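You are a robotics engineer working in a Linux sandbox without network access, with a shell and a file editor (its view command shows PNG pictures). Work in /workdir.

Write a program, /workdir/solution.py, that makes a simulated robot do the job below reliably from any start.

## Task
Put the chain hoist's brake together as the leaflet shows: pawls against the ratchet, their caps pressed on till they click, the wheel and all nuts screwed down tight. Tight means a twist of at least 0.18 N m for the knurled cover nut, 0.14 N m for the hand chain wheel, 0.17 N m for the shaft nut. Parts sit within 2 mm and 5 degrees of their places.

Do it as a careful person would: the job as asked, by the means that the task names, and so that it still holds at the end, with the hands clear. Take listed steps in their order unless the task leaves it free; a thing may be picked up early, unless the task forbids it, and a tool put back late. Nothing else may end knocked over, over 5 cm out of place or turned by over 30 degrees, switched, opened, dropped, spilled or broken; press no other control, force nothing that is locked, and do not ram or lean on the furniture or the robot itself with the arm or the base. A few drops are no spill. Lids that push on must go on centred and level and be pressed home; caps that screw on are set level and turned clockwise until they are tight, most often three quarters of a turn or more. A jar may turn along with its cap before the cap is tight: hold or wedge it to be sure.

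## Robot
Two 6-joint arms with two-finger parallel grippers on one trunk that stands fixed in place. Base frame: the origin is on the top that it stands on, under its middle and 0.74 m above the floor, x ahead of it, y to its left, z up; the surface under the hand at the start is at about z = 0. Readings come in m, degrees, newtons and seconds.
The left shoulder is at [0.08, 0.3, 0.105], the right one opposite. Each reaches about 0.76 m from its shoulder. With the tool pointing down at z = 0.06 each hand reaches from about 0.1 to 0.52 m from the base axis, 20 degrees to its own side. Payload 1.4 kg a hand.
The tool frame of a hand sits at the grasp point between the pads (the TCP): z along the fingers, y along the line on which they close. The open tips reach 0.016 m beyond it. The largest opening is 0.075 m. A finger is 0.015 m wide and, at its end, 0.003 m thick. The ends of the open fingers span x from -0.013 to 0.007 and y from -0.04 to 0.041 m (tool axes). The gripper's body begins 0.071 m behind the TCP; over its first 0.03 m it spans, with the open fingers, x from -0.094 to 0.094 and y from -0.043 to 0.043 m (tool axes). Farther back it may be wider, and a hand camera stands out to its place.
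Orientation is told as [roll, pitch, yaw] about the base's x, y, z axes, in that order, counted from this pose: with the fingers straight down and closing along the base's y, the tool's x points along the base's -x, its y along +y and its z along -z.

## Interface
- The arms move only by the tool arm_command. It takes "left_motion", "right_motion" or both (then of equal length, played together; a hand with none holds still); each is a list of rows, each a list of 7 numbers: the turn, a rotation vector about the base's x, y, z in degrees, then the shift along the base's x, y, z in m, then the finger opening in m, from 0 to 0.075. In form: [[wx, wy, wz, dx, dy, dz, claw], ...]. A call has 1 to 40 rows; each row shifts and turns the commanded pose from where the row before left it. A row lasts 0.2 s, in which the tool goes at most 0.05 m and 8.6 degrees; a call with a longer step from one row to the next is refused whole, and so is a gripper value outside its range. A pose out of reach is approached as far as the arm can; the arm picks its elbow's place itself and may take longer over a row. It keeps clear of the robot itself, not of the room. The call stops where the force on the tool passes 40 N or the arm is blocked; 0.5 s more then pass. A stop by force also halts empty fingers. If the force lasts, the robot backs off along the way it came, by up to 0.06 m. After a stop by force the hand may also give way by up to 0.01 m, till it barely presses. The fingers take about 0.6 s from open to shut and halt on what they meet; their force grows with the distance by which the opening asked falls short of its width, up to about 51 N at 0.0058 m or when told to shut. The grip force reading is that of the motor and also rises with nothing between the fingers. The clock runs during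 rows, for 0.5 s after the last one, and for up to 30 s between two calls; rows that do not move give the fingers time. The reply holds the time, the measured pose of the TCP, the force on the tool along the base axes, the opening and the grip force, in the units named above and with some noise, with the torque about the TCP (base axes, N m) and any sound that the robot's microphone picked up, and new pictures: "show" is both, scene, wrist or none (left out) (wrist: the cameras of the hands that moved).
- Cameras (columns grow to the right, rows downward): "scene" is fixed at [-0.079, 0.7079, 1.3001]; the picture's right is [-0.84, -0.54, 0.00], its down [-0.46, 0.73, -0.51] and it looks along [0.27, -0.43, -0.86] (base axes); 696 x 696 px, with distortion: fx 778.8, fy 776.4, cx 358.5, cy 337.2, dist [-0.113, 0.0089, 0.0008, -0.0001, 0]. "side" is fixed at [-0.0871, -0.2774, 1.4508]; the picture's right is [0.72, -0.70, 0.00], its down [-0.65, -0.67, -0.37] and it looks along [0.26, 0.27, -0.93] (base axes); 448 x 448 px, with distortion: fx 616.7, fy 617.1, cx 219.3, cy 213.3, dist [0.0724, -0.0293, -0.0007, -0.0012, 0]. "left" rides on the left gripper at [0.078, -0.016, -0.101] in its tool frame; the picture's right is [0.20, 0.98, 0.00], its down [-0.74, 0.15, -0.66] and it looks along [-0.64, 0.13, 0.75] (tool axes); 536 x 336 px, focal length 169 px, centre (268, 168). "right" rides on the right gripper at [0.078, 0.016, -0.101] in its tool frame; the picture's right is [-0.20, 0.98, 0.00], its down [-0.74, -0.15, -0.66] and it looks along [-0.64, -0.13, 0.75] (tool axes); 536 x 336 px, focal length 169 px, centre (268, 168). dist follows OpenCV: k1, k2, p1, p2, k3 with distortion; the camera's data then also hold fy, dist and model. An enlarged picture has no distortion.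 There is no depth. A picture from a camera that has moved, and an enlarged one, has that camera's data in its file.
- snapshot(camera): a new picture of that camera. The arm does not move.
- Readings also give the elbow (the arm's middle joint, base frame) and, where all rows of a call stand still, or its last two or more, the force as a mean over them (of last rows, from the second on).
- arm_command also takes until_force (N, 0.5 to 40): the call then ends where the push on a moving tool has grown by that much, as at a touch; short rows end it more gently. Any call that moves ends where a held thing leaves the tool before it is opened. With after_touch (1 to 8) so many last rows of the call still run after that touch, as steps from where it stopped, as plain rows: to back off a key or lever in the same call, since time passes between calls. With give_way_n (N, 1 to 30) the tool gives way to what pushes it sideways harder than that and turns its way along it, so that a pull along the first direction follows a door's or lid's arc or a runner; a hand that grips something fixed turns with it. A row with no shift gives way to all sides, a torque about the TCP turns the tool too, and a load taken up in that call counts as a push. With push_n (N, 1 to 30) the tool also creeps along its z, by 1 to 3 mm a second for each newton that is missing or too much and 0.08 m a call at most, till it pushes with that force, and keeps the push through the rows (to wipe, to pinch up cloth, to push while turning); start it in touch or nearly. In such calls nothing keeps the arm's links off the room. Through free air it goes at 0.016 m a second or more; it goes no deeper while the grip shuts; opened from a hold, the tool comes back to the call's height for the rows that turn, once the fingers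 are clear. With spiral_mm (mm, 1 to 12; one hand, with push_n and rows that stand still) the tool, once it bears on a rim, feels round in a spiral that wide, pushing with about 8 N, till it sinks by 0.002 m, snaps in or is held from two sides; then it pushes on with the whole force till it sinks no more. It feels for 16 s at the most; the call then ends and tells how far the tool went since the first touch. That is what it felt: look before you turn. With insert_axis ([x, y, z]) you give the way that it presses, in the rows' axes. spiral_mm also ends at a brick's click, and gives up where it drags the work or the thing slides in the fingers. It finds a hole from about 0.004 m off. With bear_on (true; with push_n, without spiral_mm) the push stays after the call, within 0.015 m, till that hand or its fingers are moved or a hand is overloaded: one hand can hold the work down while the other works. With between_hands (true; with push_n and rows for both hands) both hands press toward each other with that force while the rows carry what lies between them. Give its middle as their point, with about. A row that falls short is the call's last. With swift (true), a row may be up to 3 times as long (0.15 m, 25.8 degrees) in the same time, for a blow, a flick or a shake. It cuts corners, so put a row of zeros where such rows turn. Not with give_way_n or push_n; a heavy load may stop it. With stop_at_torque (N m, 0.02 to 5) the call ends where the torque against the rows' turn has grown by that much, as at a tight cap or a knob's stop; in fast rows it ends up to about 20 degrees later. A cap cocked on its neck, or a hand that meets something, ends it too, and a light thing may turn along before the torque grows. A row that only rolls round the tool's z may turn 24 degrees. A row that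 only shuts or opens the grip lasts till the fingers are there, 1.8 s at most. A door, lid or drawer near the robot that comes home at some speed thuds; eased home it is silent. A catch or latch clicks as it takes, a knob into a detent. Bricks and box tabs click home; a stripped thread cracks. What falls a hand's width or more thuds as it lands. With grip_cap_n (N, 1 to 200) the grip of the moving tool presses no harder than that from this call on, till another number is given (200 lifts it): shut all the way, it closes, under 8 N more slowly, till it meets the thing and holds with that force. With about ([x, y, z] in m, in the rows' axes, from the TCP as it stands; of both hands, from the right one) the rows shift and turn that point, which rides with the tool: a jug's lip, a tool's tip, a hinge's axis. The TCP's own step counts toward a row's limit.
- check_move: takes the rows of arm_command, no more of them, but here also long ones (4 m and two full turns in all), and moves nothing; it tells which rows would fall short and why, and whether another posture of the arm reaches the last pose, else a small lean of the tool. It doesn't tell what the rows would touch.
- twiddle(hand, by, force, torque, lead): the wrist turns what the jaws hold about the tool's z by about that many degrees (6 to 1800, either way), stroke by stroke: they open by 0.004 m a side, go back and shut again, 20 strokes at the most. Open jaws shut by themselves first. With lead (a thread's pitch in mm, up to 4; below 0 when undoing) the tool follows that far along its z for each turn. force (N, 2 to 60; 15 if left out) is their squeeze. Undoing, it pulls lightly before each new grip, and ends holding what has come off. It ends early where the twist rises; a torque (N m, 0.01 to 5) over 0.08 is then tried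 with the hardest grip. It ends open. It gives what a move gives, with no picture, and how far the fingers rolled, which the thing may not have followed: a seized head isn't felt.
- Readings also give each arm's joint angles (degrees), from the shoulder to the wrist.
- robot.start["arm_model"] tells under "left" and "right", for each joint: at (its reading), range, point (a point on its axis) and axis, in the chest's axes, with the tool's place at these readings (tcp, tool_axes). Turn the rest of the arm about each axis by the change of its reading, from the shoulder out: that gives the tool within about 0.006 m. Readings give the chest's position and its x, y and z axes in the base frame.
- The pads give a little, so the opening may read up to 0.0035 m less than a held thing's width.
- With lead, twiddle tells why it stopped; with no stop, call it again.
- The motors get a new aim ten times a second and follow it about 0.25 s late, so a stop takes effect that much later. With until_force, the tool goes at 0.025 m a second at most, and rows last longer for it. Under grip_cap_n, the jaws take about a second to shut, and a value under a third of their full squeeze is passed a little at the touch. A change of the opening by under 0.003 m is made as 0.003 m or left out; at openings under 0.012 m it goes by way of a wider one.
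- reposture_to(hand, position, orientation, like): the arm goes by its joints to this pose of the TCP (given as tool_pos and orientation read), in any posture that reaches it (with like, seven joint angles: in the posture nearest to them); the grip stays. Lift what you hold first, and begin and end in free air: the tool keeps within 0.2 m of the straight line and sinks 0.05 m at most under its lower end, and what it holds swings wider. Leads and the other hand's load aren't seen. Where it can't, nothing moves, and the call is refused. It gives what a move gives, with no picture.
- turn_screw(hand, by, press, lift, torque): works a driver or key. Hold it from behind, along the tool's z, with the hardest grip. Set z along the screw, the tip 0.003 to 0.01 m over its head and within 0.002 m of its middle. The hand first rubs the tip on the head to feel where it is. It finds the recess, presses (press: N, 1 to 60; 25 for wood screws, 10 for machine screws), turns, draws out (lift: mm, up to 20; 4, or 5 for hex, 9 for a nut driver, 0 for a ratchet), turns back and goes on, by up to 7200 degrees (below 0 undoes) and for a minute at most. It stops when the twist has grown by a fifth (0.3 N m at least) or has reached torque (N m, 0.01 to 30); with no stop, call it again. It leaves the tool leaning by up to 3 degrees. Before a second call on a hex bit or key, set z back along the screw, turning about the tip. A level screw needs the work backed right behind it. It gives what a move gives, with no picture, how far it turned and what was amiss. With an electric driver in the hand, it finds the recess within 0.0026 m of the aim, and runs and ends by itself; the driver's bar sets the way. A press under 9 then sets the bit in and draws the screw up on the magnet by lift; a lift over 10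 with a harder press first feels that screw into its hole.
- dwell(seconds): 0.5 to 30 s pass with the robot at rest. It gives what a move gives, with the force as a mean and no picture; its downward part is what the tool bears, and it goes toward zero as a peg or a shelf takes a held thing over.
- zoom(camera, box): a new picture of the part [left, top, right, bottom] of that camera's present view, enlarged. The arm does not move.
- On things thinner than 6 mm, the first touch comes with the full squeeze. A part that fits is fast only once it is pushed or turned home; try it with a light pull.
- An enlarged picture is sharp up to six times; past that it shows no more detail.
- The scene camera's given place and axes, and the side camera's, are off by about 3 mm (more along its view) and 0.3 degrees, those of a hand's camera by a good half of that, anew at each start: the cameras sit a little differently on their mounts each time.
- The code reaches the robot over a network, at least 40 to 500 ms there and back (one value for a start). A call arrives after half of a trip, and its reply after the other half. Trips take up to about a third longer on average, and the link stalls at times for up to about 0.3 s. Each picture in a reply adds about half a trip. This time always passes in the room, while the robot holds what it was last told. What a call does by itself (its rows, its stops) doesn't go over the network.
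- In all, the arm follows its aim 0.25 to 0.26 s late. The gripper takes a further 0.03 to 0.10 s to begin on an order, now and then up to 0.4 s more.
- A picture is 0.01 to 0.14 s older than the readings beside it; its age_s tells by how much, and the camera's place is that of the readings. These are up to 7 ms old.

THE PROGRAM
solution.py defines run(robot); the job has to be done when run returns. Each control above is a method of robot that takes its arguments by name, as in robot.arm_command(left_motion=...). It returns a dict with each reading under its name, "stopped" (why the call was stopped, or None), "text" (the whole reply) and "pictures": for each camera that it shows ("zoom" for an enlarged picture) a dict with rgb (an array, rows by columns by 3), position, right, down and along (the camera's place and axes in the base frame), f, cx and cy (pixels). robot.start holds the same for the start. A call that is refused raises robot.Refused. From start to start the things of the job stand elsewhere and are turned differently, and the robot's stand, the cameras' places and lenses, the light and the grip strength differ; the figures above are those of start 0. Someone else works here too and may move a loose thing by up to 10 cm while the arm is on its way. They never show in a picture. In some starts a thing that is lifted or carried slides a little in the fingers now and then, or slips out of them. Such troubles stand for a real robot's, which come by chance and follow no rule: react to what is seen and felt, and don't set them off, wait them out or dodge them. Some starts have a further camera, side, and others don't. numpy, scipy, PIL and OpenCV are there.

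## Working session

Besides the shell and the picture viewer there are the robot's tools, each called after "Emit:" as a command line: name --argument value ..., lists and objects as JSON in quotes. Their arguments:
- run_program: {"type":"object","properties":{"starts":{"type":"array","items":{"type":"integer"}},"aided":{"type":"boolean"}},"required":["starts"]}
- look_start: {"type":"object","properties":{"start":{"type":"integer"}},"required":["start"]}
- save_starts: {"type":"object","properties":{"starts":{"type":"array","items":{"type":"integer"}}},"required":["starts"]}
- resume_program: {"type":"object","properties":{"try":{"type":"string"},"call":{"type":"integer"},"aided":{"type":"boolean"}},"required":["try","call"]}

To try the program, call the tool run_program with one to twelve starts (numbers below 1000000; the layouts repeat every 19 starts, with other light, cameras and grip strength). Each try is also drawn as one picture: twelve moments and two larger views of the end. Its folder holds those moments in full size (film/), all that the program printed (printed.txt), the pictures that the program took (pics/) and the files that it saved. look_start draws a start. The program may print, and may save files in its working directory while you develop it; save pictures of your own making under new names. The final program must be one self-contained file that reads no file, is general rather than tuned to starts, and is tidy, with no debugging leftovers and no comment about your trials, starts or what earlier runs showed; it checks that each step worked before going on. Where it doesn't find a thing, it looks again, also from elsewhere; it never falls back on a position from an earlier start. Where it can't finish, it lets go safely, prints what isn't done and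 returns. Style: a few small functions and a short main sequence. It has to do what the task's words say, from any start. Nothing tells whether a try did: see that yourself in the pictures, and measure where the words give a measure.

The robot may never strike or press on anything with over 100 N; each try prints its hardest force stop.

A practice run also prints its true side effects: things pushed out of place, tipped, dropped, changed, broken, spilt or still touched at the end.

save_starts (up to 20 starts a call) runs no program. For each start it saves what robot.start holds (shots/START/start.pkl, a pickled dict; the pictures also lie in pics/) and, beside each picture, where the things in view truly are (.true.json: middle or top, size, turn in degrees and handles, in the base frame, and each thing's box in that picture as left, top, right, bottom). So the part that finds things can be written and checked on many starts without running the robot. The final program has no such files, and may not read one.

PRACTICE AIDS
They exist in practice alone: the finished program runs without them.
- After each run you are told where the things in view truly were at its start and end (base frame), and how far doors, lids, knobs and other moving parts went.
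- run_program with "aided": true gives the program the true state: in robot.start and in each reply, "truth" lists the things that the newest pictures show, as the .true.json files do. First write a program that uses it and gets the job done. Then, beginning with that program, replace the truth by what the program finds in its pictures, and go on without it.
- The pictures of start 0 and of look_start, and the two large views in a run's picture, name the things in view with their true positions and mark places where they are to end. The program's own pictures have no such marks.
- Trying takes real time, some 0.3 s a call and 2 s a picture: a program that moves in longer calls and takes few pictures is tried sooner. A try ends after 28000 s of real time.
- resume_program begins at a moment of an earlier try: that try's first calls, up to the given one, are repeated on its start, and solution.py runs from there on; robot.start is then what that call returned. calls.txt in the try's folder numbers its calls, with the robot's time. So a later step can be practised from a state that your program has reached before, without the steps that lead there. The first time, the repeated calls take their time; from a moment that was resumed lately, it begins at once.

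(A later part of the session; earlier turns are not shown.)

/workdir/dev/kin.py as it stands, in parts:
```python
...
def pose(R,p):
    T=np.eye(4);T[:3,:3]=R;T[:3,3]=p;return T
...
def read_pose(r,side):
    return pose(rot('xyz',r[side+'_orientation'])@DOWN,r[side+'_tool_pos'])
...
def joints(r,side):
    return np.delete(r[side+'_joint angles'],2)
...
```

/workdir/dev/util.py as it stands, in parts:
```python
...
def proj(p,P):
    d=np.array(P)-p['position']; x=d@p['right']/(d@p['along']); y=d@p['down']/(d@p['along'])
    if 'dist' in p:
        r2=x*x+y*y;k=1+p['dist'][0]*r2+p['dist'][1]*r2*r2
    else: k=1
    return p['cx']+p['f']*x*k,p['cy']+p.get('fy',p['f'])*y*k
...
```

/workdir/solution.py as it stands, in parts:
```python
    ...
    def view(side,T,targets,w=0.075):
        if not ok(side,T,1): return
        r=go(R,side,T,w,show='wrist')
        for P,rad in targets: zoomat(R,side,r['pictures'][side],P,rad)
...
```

View /tmp/a.png

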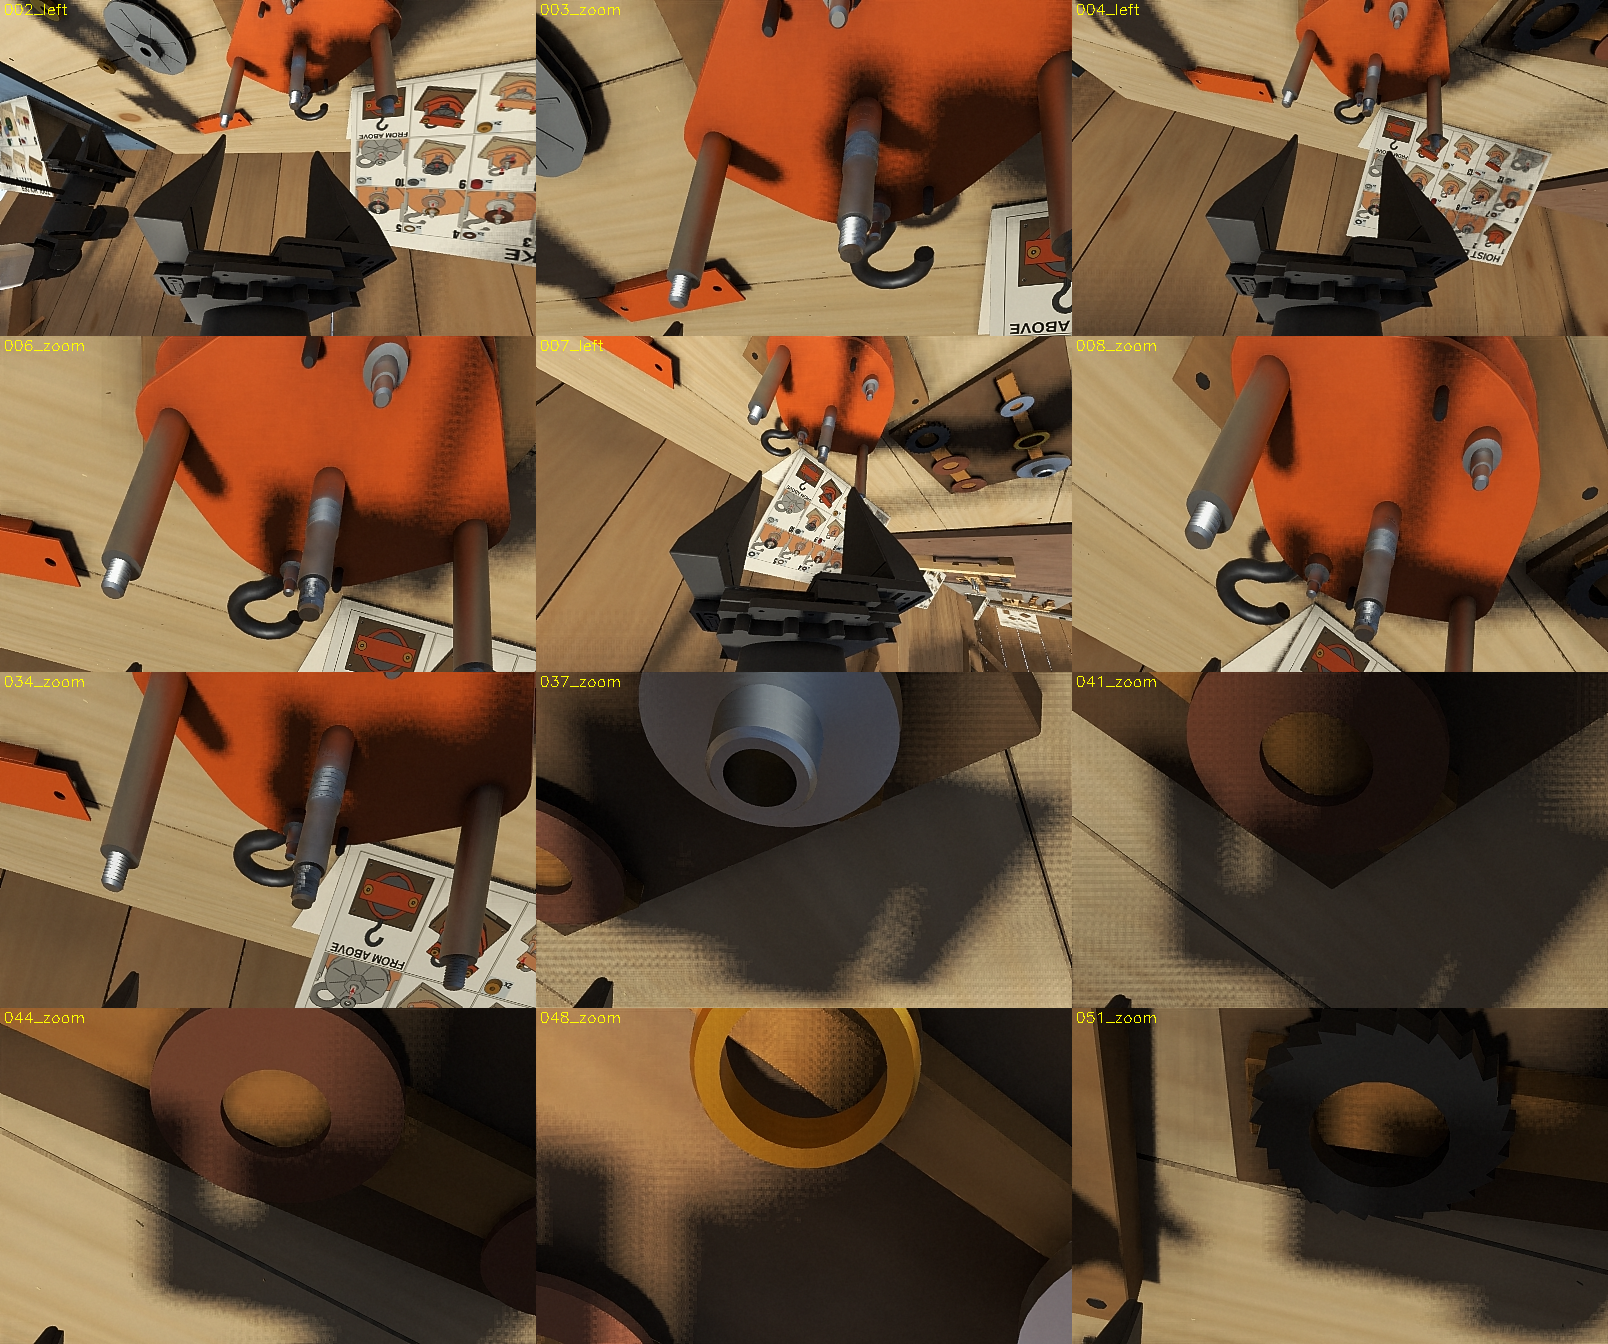

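```bash
cd /workdir; cat > dev/vis.py <<'E'
import numpy as np, cv2
from scipy.spatial.transform import Rotation as Rot
from scipy.spatial import ConvexHull
from scipy.ndimage import gaussian_filter1d
from kin import *
inv=np.linalg.inv
def apply(T,P): return P@T[:3,:3].T+T[:3,3]
def twist(x): return pose(Rot.from_rotvec(x[:3]).as_matrix(),x[3:])
def untwist(T): return np.r_[Rot.from_matrix(T[:3,:3]).as_rotvec(),T[:3,3]]
def circle(r,x=0,y=0,n=40,phase=0):
    a=np.radians(phase)+np.arange(n)*2*np.pi/n
    return np.c_[x+r*np.cos(a),y+r*np.sin(a)]
class Prism:
    """mm; outline anticlockwise, clockwise for a hole"""
    def __init__(s,xy,z0,z1,foot=True,top=True,counts=None):
        s.xy=np.array(xy,float)/1000;s.z0=z0/1000;s.z1=z1/1000;s.foot=foot;s.top=top
        e=np.roll(s.xy,-1,0)-s.xy;s.len=np.linalg.norm(e,axis=1);s.t=e/s.len[:,None];s.n=s.t[:,::-1]*[1,-1]
        s.hole=(s.xy*s.n).sum(1)@s.len<0
        k=np.maximum(1,np.round(s.len/0.002)).astype(int) if counts is None else counts[0]
        s.face=np.repeat(np.arange(len(k)),k)
        fr=np.concatenate([(np.arange(m)+0.5)/m for m in k])
        s.rim=s.xy[s.face]+e[s.face]*fr[:,None]
        s.sharp=(s.t*np.roll(s.t,1,0)).sum(1)<0.7
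        m=max(2,int((z1-z0)/1.5)) if counts is None else counts[1]
        s.counts=(k,m)
        s.zs=s.z0+(s.z1-s.z0)*(np.arange(m)+0.5)/m
        h=s.xy[::max(1,len(s.xy)//20)] if not s.sharp.any() and len(s.xy)<=40 else s.xy
        eq=ConvexHull(h).equations
        s.planes=np.vstack([np.c_[eq[:,:2],np.zeros(len(eq)),eq[:,2]],[0,0,1,-s.z1],[0,0,-1,s.z0]])
    def edges(s,eye):
        front=((eye[:2]-s.xy)*s.n).sum(1)>0
        before=np.roll(front,1)
        t=np.c_[s.t[s.face],np.zeros(len(s.face))]
        out=[]
        if s.top:
            m=front[s.face]|(eye[2]>s.z1)
            out.append((np.c_[s.rim,np.full(len(t),s.z1)][m],t[m]))
        if not s.hole:
            if s.foot:
                m=front[s.face]|(eye[2]<s.z0)
                out.append((np.c_[s.rim,np.full(len(t),s.z0)][m],t[m]))
            for v in s.xy[(front!=before)|(s.sharp&front)]:
                out.append((np.c_[np.tile(v,(len(s.zs),1)),s.zs],np.tile([0,0,1.],(len(s.zs),1))))
        return np.vstack([o[0] for o in out]),np.vstack([o[1] for o in out])
def hidden(P,eye,planes,grow):
    a=P@planes[:,:3].T+planes[:,3]-grow;b=planes[:,:3]@eye+planes[:,3]-grow
    with np.errstate(divide='ignore',invalid='ignore'):
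        t=a/(a-b)
    enter=np.where(a>0,np.where(b>0,np.inf,t),0).max(1)
    leave=np.where((a<=0)&(b>0),t,1).min(1)
    return enter<leave
def cam_pose(p): return pose(np.c_[p['right'],p['down'],p['along']],p['position'])
def outline(model,eye,blockers=()):
    Ps,Ts,I=[],[],[]
    for i,s in enumerate(model):
        P,t=s.edges(eye);Ps.append(P);Ts.append(t);I.append(np.full(len(P),i))
    P,t,I=np.vstack(Ps),np.vstack(Ts),np.concatenate(I)
    seen=np.ones(len(P),bool)
    for i,s in enumerate(model):
        if not s.hole: seen&=(I==i)|~hidden(P,eye,s.planes,-0.0003)
    for T,planes,grow in blockers:
        seen&=~hidden(apply(inv(T),P),apply(inv(T),eye),planes,grow)
    return P[seen],t[seen],I[seen]
class View:
    def __init__(s,p):
        rgb=p['rgb'];s.K=np.array([[p['f'],0,p['cx']],[0,p.get('fy',p['f']),p['cy']],[0,0,1.]])
        if 'dist' in p: rgb=cv2.undistort(rgb,s.K,np.array(p['dist']))
        s.rgb=rgb;s.T=cam_pose(p)
        s.im=np.log(cv2.GaussianBlur(rgb.astype('f'),(0,0),0.7)+25)
        s.size=np.array(rgb.shape[1::-1])
    def pixel(s,C):
        return C[...,:2]/C[...,2:]*s.K.diagonal()[:2]+s.K[:2,2]-0.5
    def sample(s,uv):
        return cv2.remap(s.im,uv[...,0].astype('f'),uv[...,1].astype('f'),cv2.INTER_LINEAR,borderMode=cv2.BORDER_REPLICATE)
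def image_edges(view,T,P,t):
    C=apply(T,P);ok=C[:,2]>0.02
    uv=view.pixel(C);d=view.pixel(C+1e-4*t@T[:3,:3].T)-uv
    ln=np.linalg.norm(d,axis=1);d/=ln[:,None]+1e-12
    ok&=(uv>2).all(1)&(uv<view.size-3).all(1)
    return uv,d,C,ok,np.minimum(1,ln/1e-4*C[:,2]/view.K[0,0])
def edge_strength(view,uv,d,offs):
    n=d[:,::-1]*[1,-1]
    g=uv[:,None]+n[:,None]*offs[:,None]
    prof=sum(view.sample(g+k*d[:,None]) for k in (-1.5,0,1.5))/3
    gr=np.linalg.norm(np.gradient(prof,offs,axis=1),axis=2)
    return gr
def match(view,uv,d,sigma):
    step=max(0.35,sigma/6)
    offs=np.arange(-int(3*sigma/step)-3,int(3*sigma/step)+4)*step
    g=edge_strength(view,uv,d,offs)
    peak=(g[:,1:-1]>=g[:,:-2])&(g[:,1:-1]>g[:,2:])
    sub=0.5*(g[:,:-2]-g[:,2:])/np.minimum(g[:,:-2]-2*g[:,1:-1]+g[:,2:],-1e-9)
    at=offs[1:-1]+step*np.clip(sub,-.5,.5)
    s=g[:,1:-1]**2
    w=peak*s/(s+0.04**2)*np.sqrt(g[:,1:-1]/g.max(1,keepdims=True).clip(1e-6))*np.exp(-0.5*(at/sigma)**2)
    tot=w.sum(1)
    return (w*at).sum(1)/(tot+1e-9),tot/(tot+0.25),w.max(1)
def fit(model,views,T0,prior,sigmas=(3,2,1.2,0.8,0.5,0.35,0.25),blockers=(),start=None):
    """views: (view, camera pose in the frame of T0). sigmas in mm. prior: sd of rotation (rad) and shift (m) in the object frame"""
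    T=T0.copy() if start is None else start.copy()
    for sg in sigmas:
        outs=[outline(model,apply(inv(T),C[:3,3]),[(inv(T)@B,pl,g) for B,pl,g in blockers]) for v,C in views]
        for it in range(3):
            A=np.diag(1/np.array(prior)**2);b=-A@untwist(inv(T0)@T);score=count=0
            for (v,Cw),(P,t,_) in zip(views,outs):
                M=inv(Cw)@T
                uv,d,C,ok,fs=image_edges(v,M,P,t)
                if ok.sum()<5: continue
                uv,d,C,Q,fs=uv[ok],d[ok],C[ok],P[ok],fs[ok]
                scale=v.K[0,0]/np.median(C[:,2])/1000
                spx=max(0.7,sg*scale)
                e,w,best=match(v,uv,d,spx)
                n=d[:,::-1]*[1,-1]
                g=np.c_[n,-(n*C[:,:2]).sum(1)/C[:,2]]*v.K[0,0]/C[:,2:]@M[:3,:3]
                J=np.c_[np.cross(Q,g),g]
                w=w*fs/(2*spx)**2
                A+=J.T@(J*w[:,None]);b+=J.T@(w*e)
                score+=best@fs;count+=fs.sum()
            T=T@twist(np.linalg.solve(A,b))
    return T,score/max(count,1),count,A
def draw(view,M,model,blockers=(),k=2,col=(0,255,0),im=None):
    if im is None: im=cv2.resize((255*(view.rgb/255)**0.7).astype(np.uint8),None,fx=k,fy=k,interpolation=cv2.INTER_CUBIC)
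    P,t,_=outline(model,inv(M)[:3,3],blockers)
    uv,d,C,ok,fs=image_edges(view,M,P,t)
    for u,v in (uv[ok]+0.5)*k-0.5: cv2.circle(im,(int(u*8),int(v*8)),6,col,-1,cv2.LINE_AA,3)
    return im
def sheet(ims,cols,f='/tmp/a.png'):
    H=max(i.shape[0] for i in ims);W=max(i.shape[1] for i in ims)
    ims=[np.pad(i,((0,H-i.shape[0]),(0,W-i.shape[1]),(0,0))) for i in ims]
    while len(ims)%cols: ims.append(ims[0]*0)
    cv2.imwrite(f,np.vstack([np.hstack(ims[i:i+cols]) for i in range(0,len(ims),cols)])[...,::-1])
E
cat > dev/t3.py <<'E'
from util import *
from vis import *
def hull(*c):
    P=np.vstack(c);return P[ConvexHull(P).vertices]
G=dict(pz=75.5,pt=4,pr=58,er=14,py=70,postr=7,postz=153,tipr=4,tipz=164,sr1=7,sz1=104,sr2=6.5,sz2=136,sr3=5,sz3=149,sx=47,ur1=7,uz1=84,ur2=4,uz2=92,ur3=2.7,uz3=100,nx=44.5,ny=25,nr=2.5,nz=90)
def hoist(G):
    g=type('g',(),G)
    m=[Prism(hull(circle(g.pr,n=48),circle(g.er,0,g.py,24),circle(g.er,0,-g.py,24)),g.pz-g.pt,g.pz)]
    m+=[Prism(circle(g.sr1),g.pz,g.sz1,top=False),Prism(circle(g.sr2),g.sz1,g.sz2,False),Prism(circle(g.sr3),g.sz2,g.sz3)]
    for s in (1,-1):
        m+=[Prism(circle(g.postr,0,s*g.py),g.pz,g.postz),Prism(circle(g.tipr,0,s*g.py),g.postz,g.tipz)]
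        m+=[Prism(circle(g.ur1,s*g.sx),g.pz,g.uz1),Prism(circle(g.ur2,s*g.sx),g.uz1,g.uz2),Prism(circle(g.ur3,s*g.sx),g.uz2,g.uz3),Prism(circle(g.nr,s*g.nx,s*g.ny),g.pz,g.nz)]
    return m
if __name__=='__main__':
    L=pickle.load(open('/workdir/runs/006_start1/log.pkl','rb'))
    ims=[]
    for i in (4,6):
        v=View(L[i][2]['pictures']['zoom'])
        T,sc,n,_=fit(hoist(G),[(v,v.T)],pose(np.eye(3),[0.3591,0.148,0]),[0.003,0.003,0.05,.01,.01,.003])
        print(untwist(T),sc,n)
        ims.append(draw(v,inv(v.T)@T,hoist(G),k=1.3 if i==4 else 2))
    sheet(ims,2)
E
cd dev; time python3 t3.py
```

```text
[ 0.001  -0.0007  0.0007  0.3586  0.1466 -0.0018] 0.4945387621371908 1129.4875786191772
[ 0.0008 -0.0022 -0.003   0.3585  0.147   0.0043] 0.49025936154236227 1224.7756403435535
real	0m0.896s
user	0m0.933s
sys	0m0.088s
```

View /tmp/a.png

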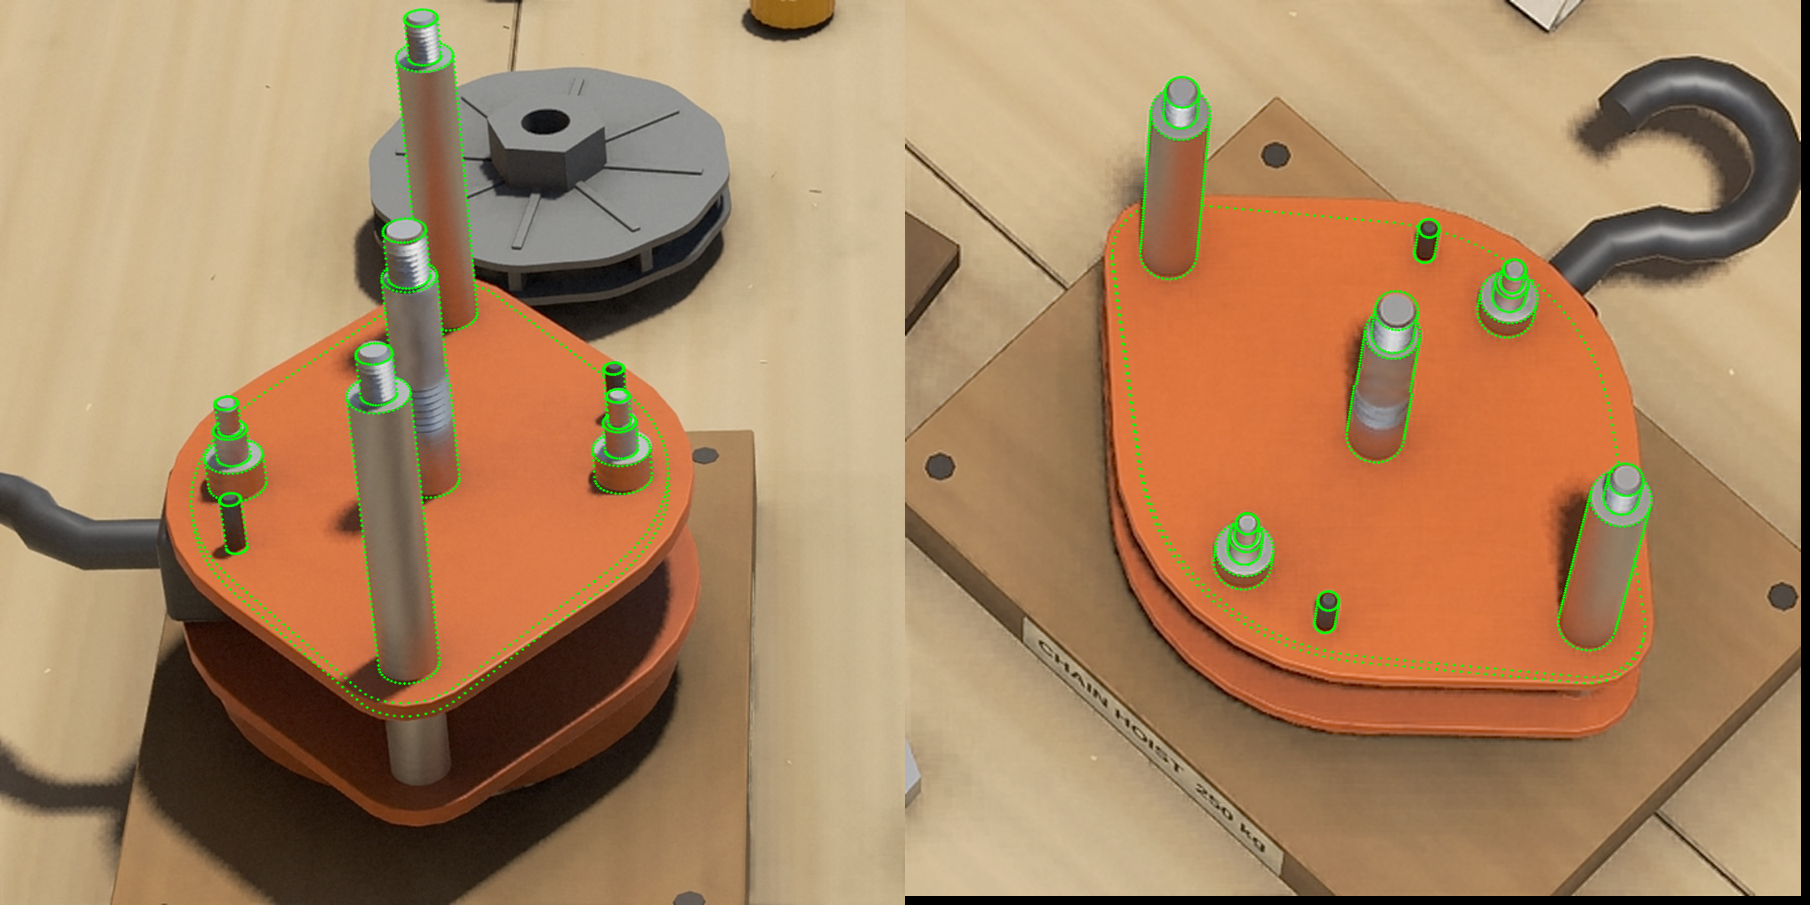

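```bash
cd /workdir; cat >> dev/vis.py <<'E'
def edge_field(view,blur):
    gx=cv2.Sobel(view.im,cv2.CV_32F,1,0,scale=1/8);gy=cv2.Sobel(view.im,cv2.CV_32F,0,1,scale=1/8)
    xx,yy,xy=(gx*gx).sum(2),(gy*gy).sum(2),(gx*gy).sum(2)
    f=np.dstack([xx-yy,2*xy])/(xx+yy+0.06**2)[...,None]
    return cv2.GaussianBlur(f,(0,0),blur)
def rank(model,view,C,Ts,blur,blockers=(),most=400):
    T=Ts[0]
    P,t,_=outline(model,apply(inv(T),C[:3,3]),[(inv(T)@B,pl,g) for B,pl,g in blockers])
    k=max(1,len(P)//most);P,t=P[::k],t[::k]
    f=edge_field(view,blur)
    M=inv(C)@Ts
    Q=P@M[:,:3,:3].transpose(0,2,1)+M[:,None,:3,3]
    uv=view.pixel(Q);d=view.pixel(Q+1e-4*t@M[:,:3,:3].transpose(0,2,1))-uv
    d/=np.linalg.norm(d,axis=2,keepdims=True)+1e-12
    s=cv2.remap(f,uv[...,0].astype('f'),uv[...,1].astype('f'),cv2.INTER_LINEAR)
    return -(s[...,0]*(d[...,0]**2-d[...,1]**2)+s[...,1]*2*d[...,0]*d[...,1]).mean(1)
def finger_solids(w):
    out=[]
    for s in (1,-1):
        V=[(x,s*(w*500+y),z) for x,z,ys in [(7,14,(0,3)),(-5,14,(0,3)),(7,-20,(0,8)),(-32,-20,(0,8)),(7,-65,(0,27)),(-66,-60,(0,27)),(7,-82,(0,27)),(-66,-82,(0,27))] for y in ys]
        out.append(np.array(V)/1000)
    out.append(np.array([(x,y,z) for x in(-96,10) for y in (-w*500-27,w*500+27) for z in (-64,-100)])/1000)
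    return [ConvexHull(V).equations for V in out]
E
cat > dev/t4.py <<'E'
from t3 import *
G['pr']=63.5
L=pickle.load(open('/workdir/runs/008_start1/log.pkl','rb'))
H=pose(np.eye(3),[0.359,0.148,0]);M=hoist(G)
rng=np.random.default_rng(0)
res=[];ims=[]
for i,(n,k,r) in enumerate(L):
    if n=='arm_command' and r.get('pictures') and r['left_tool_pos'][2]+r['right_tool_pos'][2]>0.31:
        side='left' if 'left_motion' in k else 'right'
        Tt=read_pose(r,side)
        if Tt[2,3]<0.18: continue
        v=View(r['pictures'][side]);z=View(L[i+1][2]['pictures']['zoom'])
        bl=[(Tt,pl,0.003) for pl in finger_solids(0.075)]
        X=rng.normal(size=(4000,6))*[.06,.06,.06,.005,.005,.005];X[0]=0
        Ts=np.array([Tt@twist(x)@inv(Tt)@H for x in X])
        sc=rank(M,v,v.T,Ts,2.0,bl)
        c=[fit(M,[(v,v.T)],T,[.1]*3+[.02]*3,(3,1.5,0.8),bl) for T in Ts[np.argsort(-sc)[:4]]]
        T,s,n,_=max(c,key=lambda c:c[1])
        T,s2,n2,_=fit(M,[(v,v.T),(z,z.T)],T,[.1]*3+[.02]*3,(1,.6,.4,.3),bl)
        true=H@inv(T)@Tt
        e=untwist(inv(Tt)@true)
        print(i,side,np.round([x[1] for x in c],2),round(s2,2),int(n2),np.degrees(e[:3]).round(2),(e[3:]*1000).round(1),joints(r,side))
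        res.append((i,side,T))
        ims.append(draw(z,inv(z.T)@T,M,[(inv(T)@B,p,g) for B,p,g in bl],k=1))
pickle.dump(res,open('/tmp/res.pkl','wb'))
sheet(ims[::2],3)
E
cd dev; time python3 t4.py
```

```text
2 left [0.65 0.6  0.64 0.45] 0.6 1880 [ 2.02 -5.41 -0.  ] [ -0.8 -17.2  -2.3] [26.8  2.3 85.6 67.2 89.8 -0.3]
4 left [0.5  0.57 0.41 0.56] 0.6 2196 [ 4.51 -3.21 -1.59] [  5.5 -15.7  -4.1] [ 29.9   4.6  82.8  70.9 103.4  30.2]
6 left [0.59 0.48 0.5  0.58] 0.54 2112 [ 6.28  3.24 -2.98] [ 8.2 -9.6 -1.2] [ 31.6   9.8  76.4  82.4 112.5  62.5]
8 left [0.55 0.51 0.69 0.41] 0.58 1975 [-1.06 -5.56  1.23] [ -7.  -14.    1.6] [ 23.9   4.3  83.4  71.2  77.3 -29.8]
10 left [0.65 0.59 0.7  0.58] 0.65 1865 [-3.85 -3.36  2.1 ] [-11.1  -7.    5.1] [ 22.5  10.3  75.7  82.4  67.4 -62.6]
12 left [0.65 0.66 0.44 0.31] 0.6 1669 [ 1.86 -5.13 -0.18] [ -2.2 -15.8  -5.8] [27.  -7.1 98.4 54.3 89.7 -0.3]
14 left [0.51 0.55 0.59 0.63] 0.6 2212 [ 2.1  -5.45 -0.27] [ -1.7 -17.1   1.7] [26.6  4.9 82.4 77.1 90.  -0.3]
16 left [0.45 0.48 0.46 0.45] 0.37 966 [ 3.55 -2.16 -5.95] [-2.7 -6.5 -3.2] [27.4 -3.  81.8 61.6 90.2  0.3]
18 left [0.6  0.52 0.66 0.45] 0.48 2163 [ 3.6  -2.91 -2.02] [  0.8 -20.3  -6.8] [ 35.9 -15.2 104.5  58.8 106.   24. ]
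20 left [0.68 0.68 0.68 0.68] 0.63 2295 [-0.46 -5.52  1.37] [ -5.3 -13.2  -3.7] [ 18.2 -14.7 103.8  59.4  74.9 -23.4]
22 left [0.67 0.67 0.66 0.66] 0.56 2398 [ 2.05 -4.81 -0.02] [ -4.4 -18.   -5.4] [ 26.5 -23.2 107.8  64.4  89.   -1.3]
24 left [0.48 0.63 0.66 0.62] 0.62 2250 [ 1.98 -5.59  0.16] [ -2.1 -18.   -9.2] [ 26.7 -27.1 116.7  46.2  89.8   0.3]
26 left [0.73 0.43 0.59 0.63] 0.55 1526 [-1.29 -5.27  1.94] [ -6.4 -14.5  -5. ] [ 19.6  -7.4 100.   53.1  67.5 -29.6]
28 left [0.7  0.67 0.68 0.52] 0.62 1759 [ 4.25 -2.91 -2.12] [  4.7 -16.   -9.8] [ 34.3  -7.5  99.6  53.8 112.2  29.6]
51 right [0.48 0.49 0.5  0.57] 0.49 2034 [-1.38  4.89  4.26] [10.8 -7.8 11.6] [ 51.3  34.   46.3  67.   75.9 -20.9]
53 right [0.45 0.41 0.44 0.43] 0.4 2123 [1.84 6.91 1.42] [  1.1 -12.5  10. ] [ 61.4  33.3  47.4  66.8 103.7  20.4]
55 right [0.49 0.47 0.49 0.44] 0.42 2070 [0.67 6.89 3.47] [ 4.  -8.5  5.6] [56.1 20.9 64.7 64.4 90.2  0.5]
57 right [0.37 0.37 0.37 0.39] 0.34 2306 [ 4.2   6.06 -4.37] [8.3 0.7 8.8] [56.4 18.5 74.8 42.  90.2  0.1]
real	0m11.035s
user	0m10.449s
sys	0m0.888s
```

View /tmp/a.png

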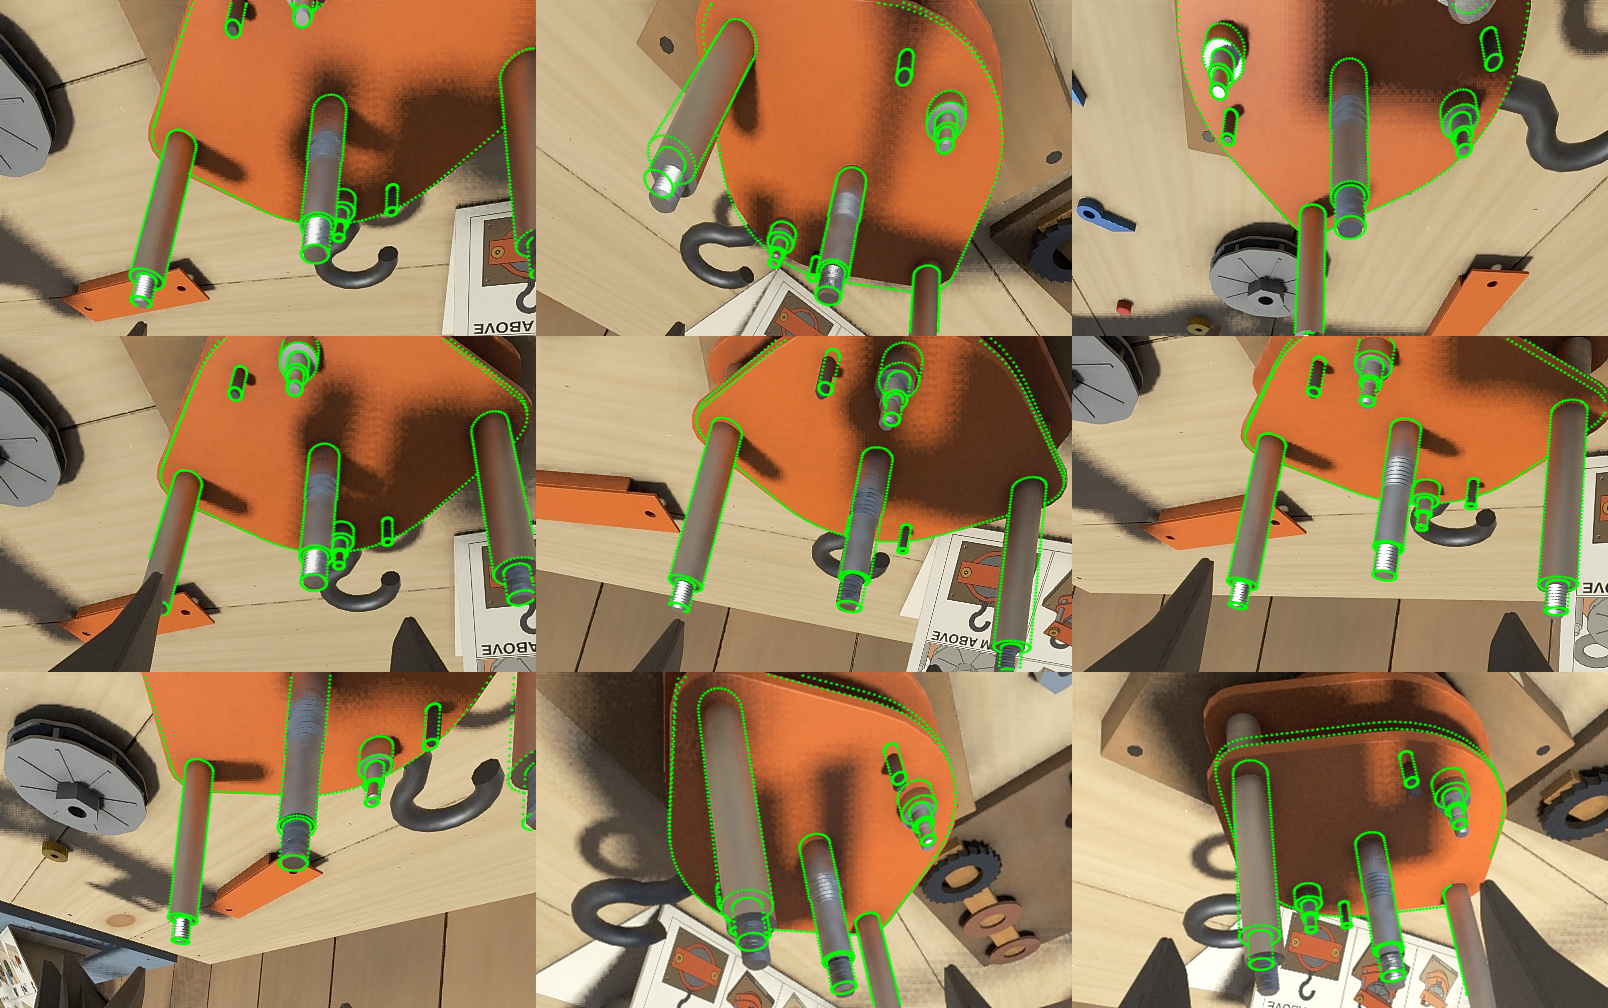

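```bash
cd /workdir; python3 - <<'E'
s=open('dev/vis.py').read()
a=s.index('def match(');b=s.index('def draw(')
s=s[:a]+'''def candidates(view,uv,d,reach,keep=4):
    step=max(0.5,reach/24)
    offs=np.arange(-int(reach/step)-2,int(reach/step)+3)*step
    g=edge_strength(view,uv,d,offs)
    l,m,r=g[:,:-2],g[:,1:-1],g[:,2:]
    at=offs[1:-1]+step*np.clip(0.5*(l-r)/np.minimum(l-2*m+r,-1e-9),-.5,.5)
    w=((m>=l)&(m>r))*m*m/(m*m+0.04**2)*np.sqrt(m/g.max(1,keepdims=True).clip(1e-6))
    top=np.argsort(-w,1)[:,:keep]
    return np.take_along_axis(at,top,1),np.take_along_axis(w,top,1)
def linearise(model,views,T,sg,blockers):
    rows=[]
    for v,Cw in views:
        P,t,I=outline(model,apply(inv(T),Cw[:3,3]),[(inv(T)@B,pl,g) for B,pl,g in blockers])
        M=inv(Cw)@T
        uv,d,C,ok,fs=image_edges(v,M,P,t)
        if ok.sum()<5: continue
        uv,d,C,Q,fs=uv[ok],d[ok],C[ok],P[ok],fs[ok]
        spx=max(0.6,sg*v.K[0,0]/np.median(C[:,2])/1000)
        at,w=candidates(v,uv,d,3*spx+1)
        n=d[:,::-1]*[1,-1]
        g=np.c_[n,-(n*C[:,:2]).sum(1)/C[:,2]]*v.K[0,0]/C[:,2:]@M[:3,:3]/spx
        rows.append((np.c_[np.cross(Q,g),g],at/spx,w,fs,Q,I[ok]))
    return [np.concatenate(c) for c in zip(*rows)]
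def settle(J,at,w,fs,A0,b0,rounds=12):
    x=np.zeros(J.shape[1])
    for _ in range(rounds):
        p=w*np.exp(-0.5*(at-(J@x)[:,None])**2);tot=p.sum(1)
        k=fs*tot/(tot+0.3)/4
        A=A0+J.T@(J*k[:,None])
        x=np.linalg.solve(A,b0+J.T@(k*(p*at).sum(1)/(tot+1e-9)))
    return x,A,p.max(1)@fs/fs.sum()
def fit(model,views,T0,prior,sigmas=(3,2,1.2,0.8,0.5,0.35,0.25),blockers=(),start=None):
    """views: (view, camera pose in the frame of T0). sigmas in mm. prior: sd of rotation (rad) and shift (m) in the object frame"""
    T=T0.copy() if start is None else start.copy()
    A0=np.diag(1/np.array(prior)**2)
    for sg in sigmas:
        L=linearise(model,views,T,sg,blockers)
        if not L: return T,0,0,A0
        x,A,score=settle(*L[:4],A0,-A0@untwist(inv(T0)@T))
        T=T@twist(x)
    return T,score,L[3].sum(),A
'''+s[b:]
s+='''
def twists(X):
    T=np.tile(np.eye(4),(len(X),1,1));T[:,:3,:3]=Rot.from_rotvec(X[:,:3]).as_matrix();T[:,:3,3]=X[:,3:];return T
def search(model,view,C,T0,pivot,spread,blockers=(),rng=np.random.default_rng(0),blurs=(3,2,1.3),keep=30,n=3000):
    X=rng.normal(size=(n,6))*spread;X[0]=0
    for k,blur in enumerate(blurs):
        Ts=pivot@twists(X)@inv(pivot)@T0
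        top=np.argsort(-rank(model,view,C,Ts,blur,blockers))[:keep]
        X=np.repeat(X[top],n//keep,0)
        X=X+rng.normal(size=X.shape)*spread*0.35/(k+1)
    return Ts[top]
'''
open('dev/vis.py','w').write(s)
s=open('dev/t4.py').read()
a=s.index('        X=rng');b=s.index('        T,s,n,_=max')
s=s[:a]+'''        Ts=search(M,v,v.T,H,Tt,np.array([.06,.06,.06,.01,.01,.01]),bl)
        c=[fit(M,[(v,v.T)],T,[.1]*3+[.02]*3,(2.5,1.5,0.8),bl) for T in Ts[:12:3]]
'''+s[b:]
open('dev/t4.py','w').write(s)
E
cd dev; time python3 t4.py
```

```text
2 left [0.63 0.63 0.63 0.63] 0.55 1884 [ 2.08 -5.43 -0.02] [ -0.8 -17.1  -2.4] [26.8  2.3 85.6 67.2 89.8 -0.3]
4 left [0.65 0.65 0.65 0.65] 0.56 2198 [ 4.53 -3.17 -1.57] [  5.5 -15.7  -4.2] [ 29.9   4.6  82.8  70.9 103.4  30.2]
6 left [0.7 0.7 0.7 0.7] 0.6 2128 [ 5.55  0.09 -2.44] [ 13.3 -11.2  -4.2] [ 31.6   9.8  76.4  82.4 112.5  62.5]
8 left [0.67 0.65 0.64 0.67] 0.53 1974 [-1.   -5.48  1.22] [ -7.2 -13.9   1.6] [ 23.9   4.3  83.4  71.2  77.3 -29.8]
10 left [0.67 0.67 0.67 0.67] 0.59 1881 [-3.89 -4.    2.08] [-9.9 -7.1  4.6] [ 22.5  10.3  75.7  82.4  67.4 -62.6]
12 left [0.64 0.64 0.64 0.64] 0.55 1671 [ 1.87 -5.13 -0.19] [ -2.2 -15.8  -5.8] [27.  -7.1 98.4 54.3 89.7 -0.3]
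14 left [0.6 0.6 0.6 0.6] 0.55 2212 [ 2.21 -5.44 -0.28] [ -1.7 -16.9   1.5] [26.6  4.9 82.4 77.1 90.  -0.3]
16 left [0.48 0.48 0.47 0.46] 0.34 752 [ 1.23 -0.66 -3.43] [ -8.1 -14.7   5.6] [27.4 -3.  81.8 61.6 90.2  0.3]
18 left [0.63 0.63 0.63 0.63] 0.43 2173 [ 3.51 -2.78 -2.04] [  0.4 -20.5  -6.9] [ 35.9 -15.2 104.5  58.8 106.   24. ]
20 left [0.66 0.66 0.66 0.66] 0.58 2295 [-0.44 -5.48  1.35] [ -5.4 -13.2  -3.8] [ 18.2 -14.7 103.8  59.4  74.9 -23.4]
22 left [0.59 0.6  0.59 0.59] 0.5 2395 [ 2.15 -5.27 -0.09] [ -3.2 -17.7  -4.8] [ 26.5 -23.2 107.8  64.4  89.   -1.3]
24 left [0.63 0.63 0.63 0.63] 0.56 2247 [ 2.05 -5.39  0.13] [ -2.6 -17.8  -9.4] [ 26.7 -27.1 116.7  46.2  89.8   0.3]
26 left [0.71 0.71 0.71 0.71] 0.51 1529 [-1.4  -5.15  1.78] [ -6.6 -14.6  -5.3] [ 19.6  -7.4 100.   53.1  67.5 -29.6]
28 left [0.68 0.68 0.68 0.68] 0.58 1759 [ 4.25 -2.92 -2.1 ] [  4.8 -16.   -9.9] [ 34.3  -7.5  99.6  53.8 112.2  29.6]
51 right [0.62 0.62 0.62 0.62] 0.51 2010 [-1.01  3.48  4.18] [15.1 -6.9 10.8] [ 51.3  34.   46.3  67.   75.9 -20.9]
53 right [0.6 0.6 0.6 0.6] 0.51 2036 [0.69 2.96 2.8 ] [ 10.3 -13.8  15.5] [ 61.4  33.3  47.4  66.8 103.7  20.4]
55 right [0.53 0.52 0.53 0.53] 0.49 2046 [0.04 3.35 3.61] [13.1 -9.5 13.6] [56.1 20.9 64.7 64.4 90.2  0.5]
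57 right [0.61 0.61 0.44 0.61] 0.53 2155 [0.12 3.38 3.51] [ 17.1 -12.3  12.4] [56.4 18.5 74.8 42.  90.2  0.1]
real	0m11.976s
user	0m11.430s
sys	0m0.976s
```

```bash
cd /workdir; cat > dev/ba.py <<'E'
from vis import *
from scipy.spatial import cKDTree
def allpts(model,eye): return np.vstack([s.edges(eye)[0] for s in model])
def ba(build,G,free,obs,sigmas=(1,.6,.4,.3,.25,.2),gprior=1.0,verbose=True):
    """obs: list of dict(views,T,prior,bl)"""
    G=dict(G);G0=dict(G);n=len(free)
    for o in obs: o.setdefault('T0',o['T'].copy())
    for sg in sigmas:
        M=build(G);Ms=[build({**G,k:G[k]+1e-4}) for k in free]
        Js,ats,ws,fss=[],[],[],[]
        N=n+6*len(obs)
        A0=np.zeros((N,N));b0=np.zeros(N)
        A0[:n,:n]=np.eye(n)/gprior**2;b0[:n]=[(G0[k]-G[k])/gprior**2 for k in free]
        for j,o in enumerate(obs):
            sl=slice(n+6*j,n+6*j+6)
            A0[sl,sl]=np.diag(1/np.array(o['prior'])**2);b0[sl]=-A0[sl,sl]@untwist(inv(o['T0'])@o['T'])
            for v,C in o['views']:
                L=linearise(M,[(v,C)],o['T'],sg,o['bl'])
                if not L: continue
                J,at,w,fs,Q,I=L
                eye=apply(inv(o['T']),C[:3,3]);P=allpts(M,eye);idx=cKDTree(P).query(Q)[1]
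                F=np.zeros((len(J),N));F[:,sl]=J
                for i,m in enumerate(Ms):
                    P2=allpts(m,eye)
                    if P2.shape==P.shape:
                        D=(P2-P)[idx]/1e-4;D[np.abs(D).max(1)>0.02]=0
                        F[:,i]=(D*J[:,3:]).sum(1)
                Js.append(F);ats.append(at);ws.append(w);fss.append(fs)
        x,A,sc=settle(*map(np.concatenate,(Js,ats,ws,fss)),A0,b0,20)
        for i,k in enumerate(free): G[k]+=x[i]
        for j,o in enumerate(obs): o['T']=o['T']@twist(x[n+6*j:n+6*j+6])
    sd=np.sqrt(np.diag(inv(A)))[:n]
    if verbose: print(round(sc,3),' '.join(f'{k}={G[k]:.2f}({s:.2f})' for k,s in zip(free,sd)))
    return G
E
cat > dev/t5.py <<'E'
from t3 import *
from ba import *
G['pr']=63.5
L=pickle.load(open('/workdir/runs/008_start1/log.pkl','rb'))
res=pickle.load(open('/tmp/res.pkl','rb'))
obs=[]
for i,side,T in res:
    if i==16: continue
    r=L[i][2];Tt=read_pose(r,side)
    v=View(r['pictures'][side]);z=View(L[i+1][2]['pictures']['zoom'])
    obs.append(dict(views=[(v,v.T),(z,z.T)],T=T,prior=[.1]*3+[.02]*3,bl=[(Tt,pl,0.003) for pl in finger_solids(0.075)],i=i,side=side))
free=[k for k in G if k not in('py','pz')]
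G=ba(hoist,G,free,obs,sigmas=(1.5,1,1,.6,.4,.3,.25,.2))
pickle.dump([(o['i'],o['side'],o['T']) for o in obs],open('/tmp/res2.pkl','wb'))
ims=[]
for o in obs[0:16:4]:
    z=o['views'][1][0];ims.append(draw(z,inv(z.T)@o['T'],hoist(G),k=1.7))
sheet(ims,2)
E
cd dev; time python3 t5.py
```

```text
0.626 pt=4.95(0.05) pr=63.75(0.02) er=15.75(0.03) postr=6.93(0.01) postz=151.67(0.04) tipr=3.85(0.02) tipz=162.11(0.04) sr1=6.84(0.02) sz1=104.00(1.00) sr2=6.33(0.02) sz2=134.48(0.04) sr3=4.81(0.02) sz3=146.91(0.05) sx=47.04(0.02) ur1=6.98(0.02) uz1=83.52(0.03) ur2=3.79(0.02) uz2=92.16(0.04) ur3=2.85(0.02) uz3=98.51(0.03) nx=44.56(0.03) ny=24.97(0.02) nr=2.33(0.02) nz=88.74(0.04)
real	0m14.675s
user	0m18.445s
sys	0m0.639s
```

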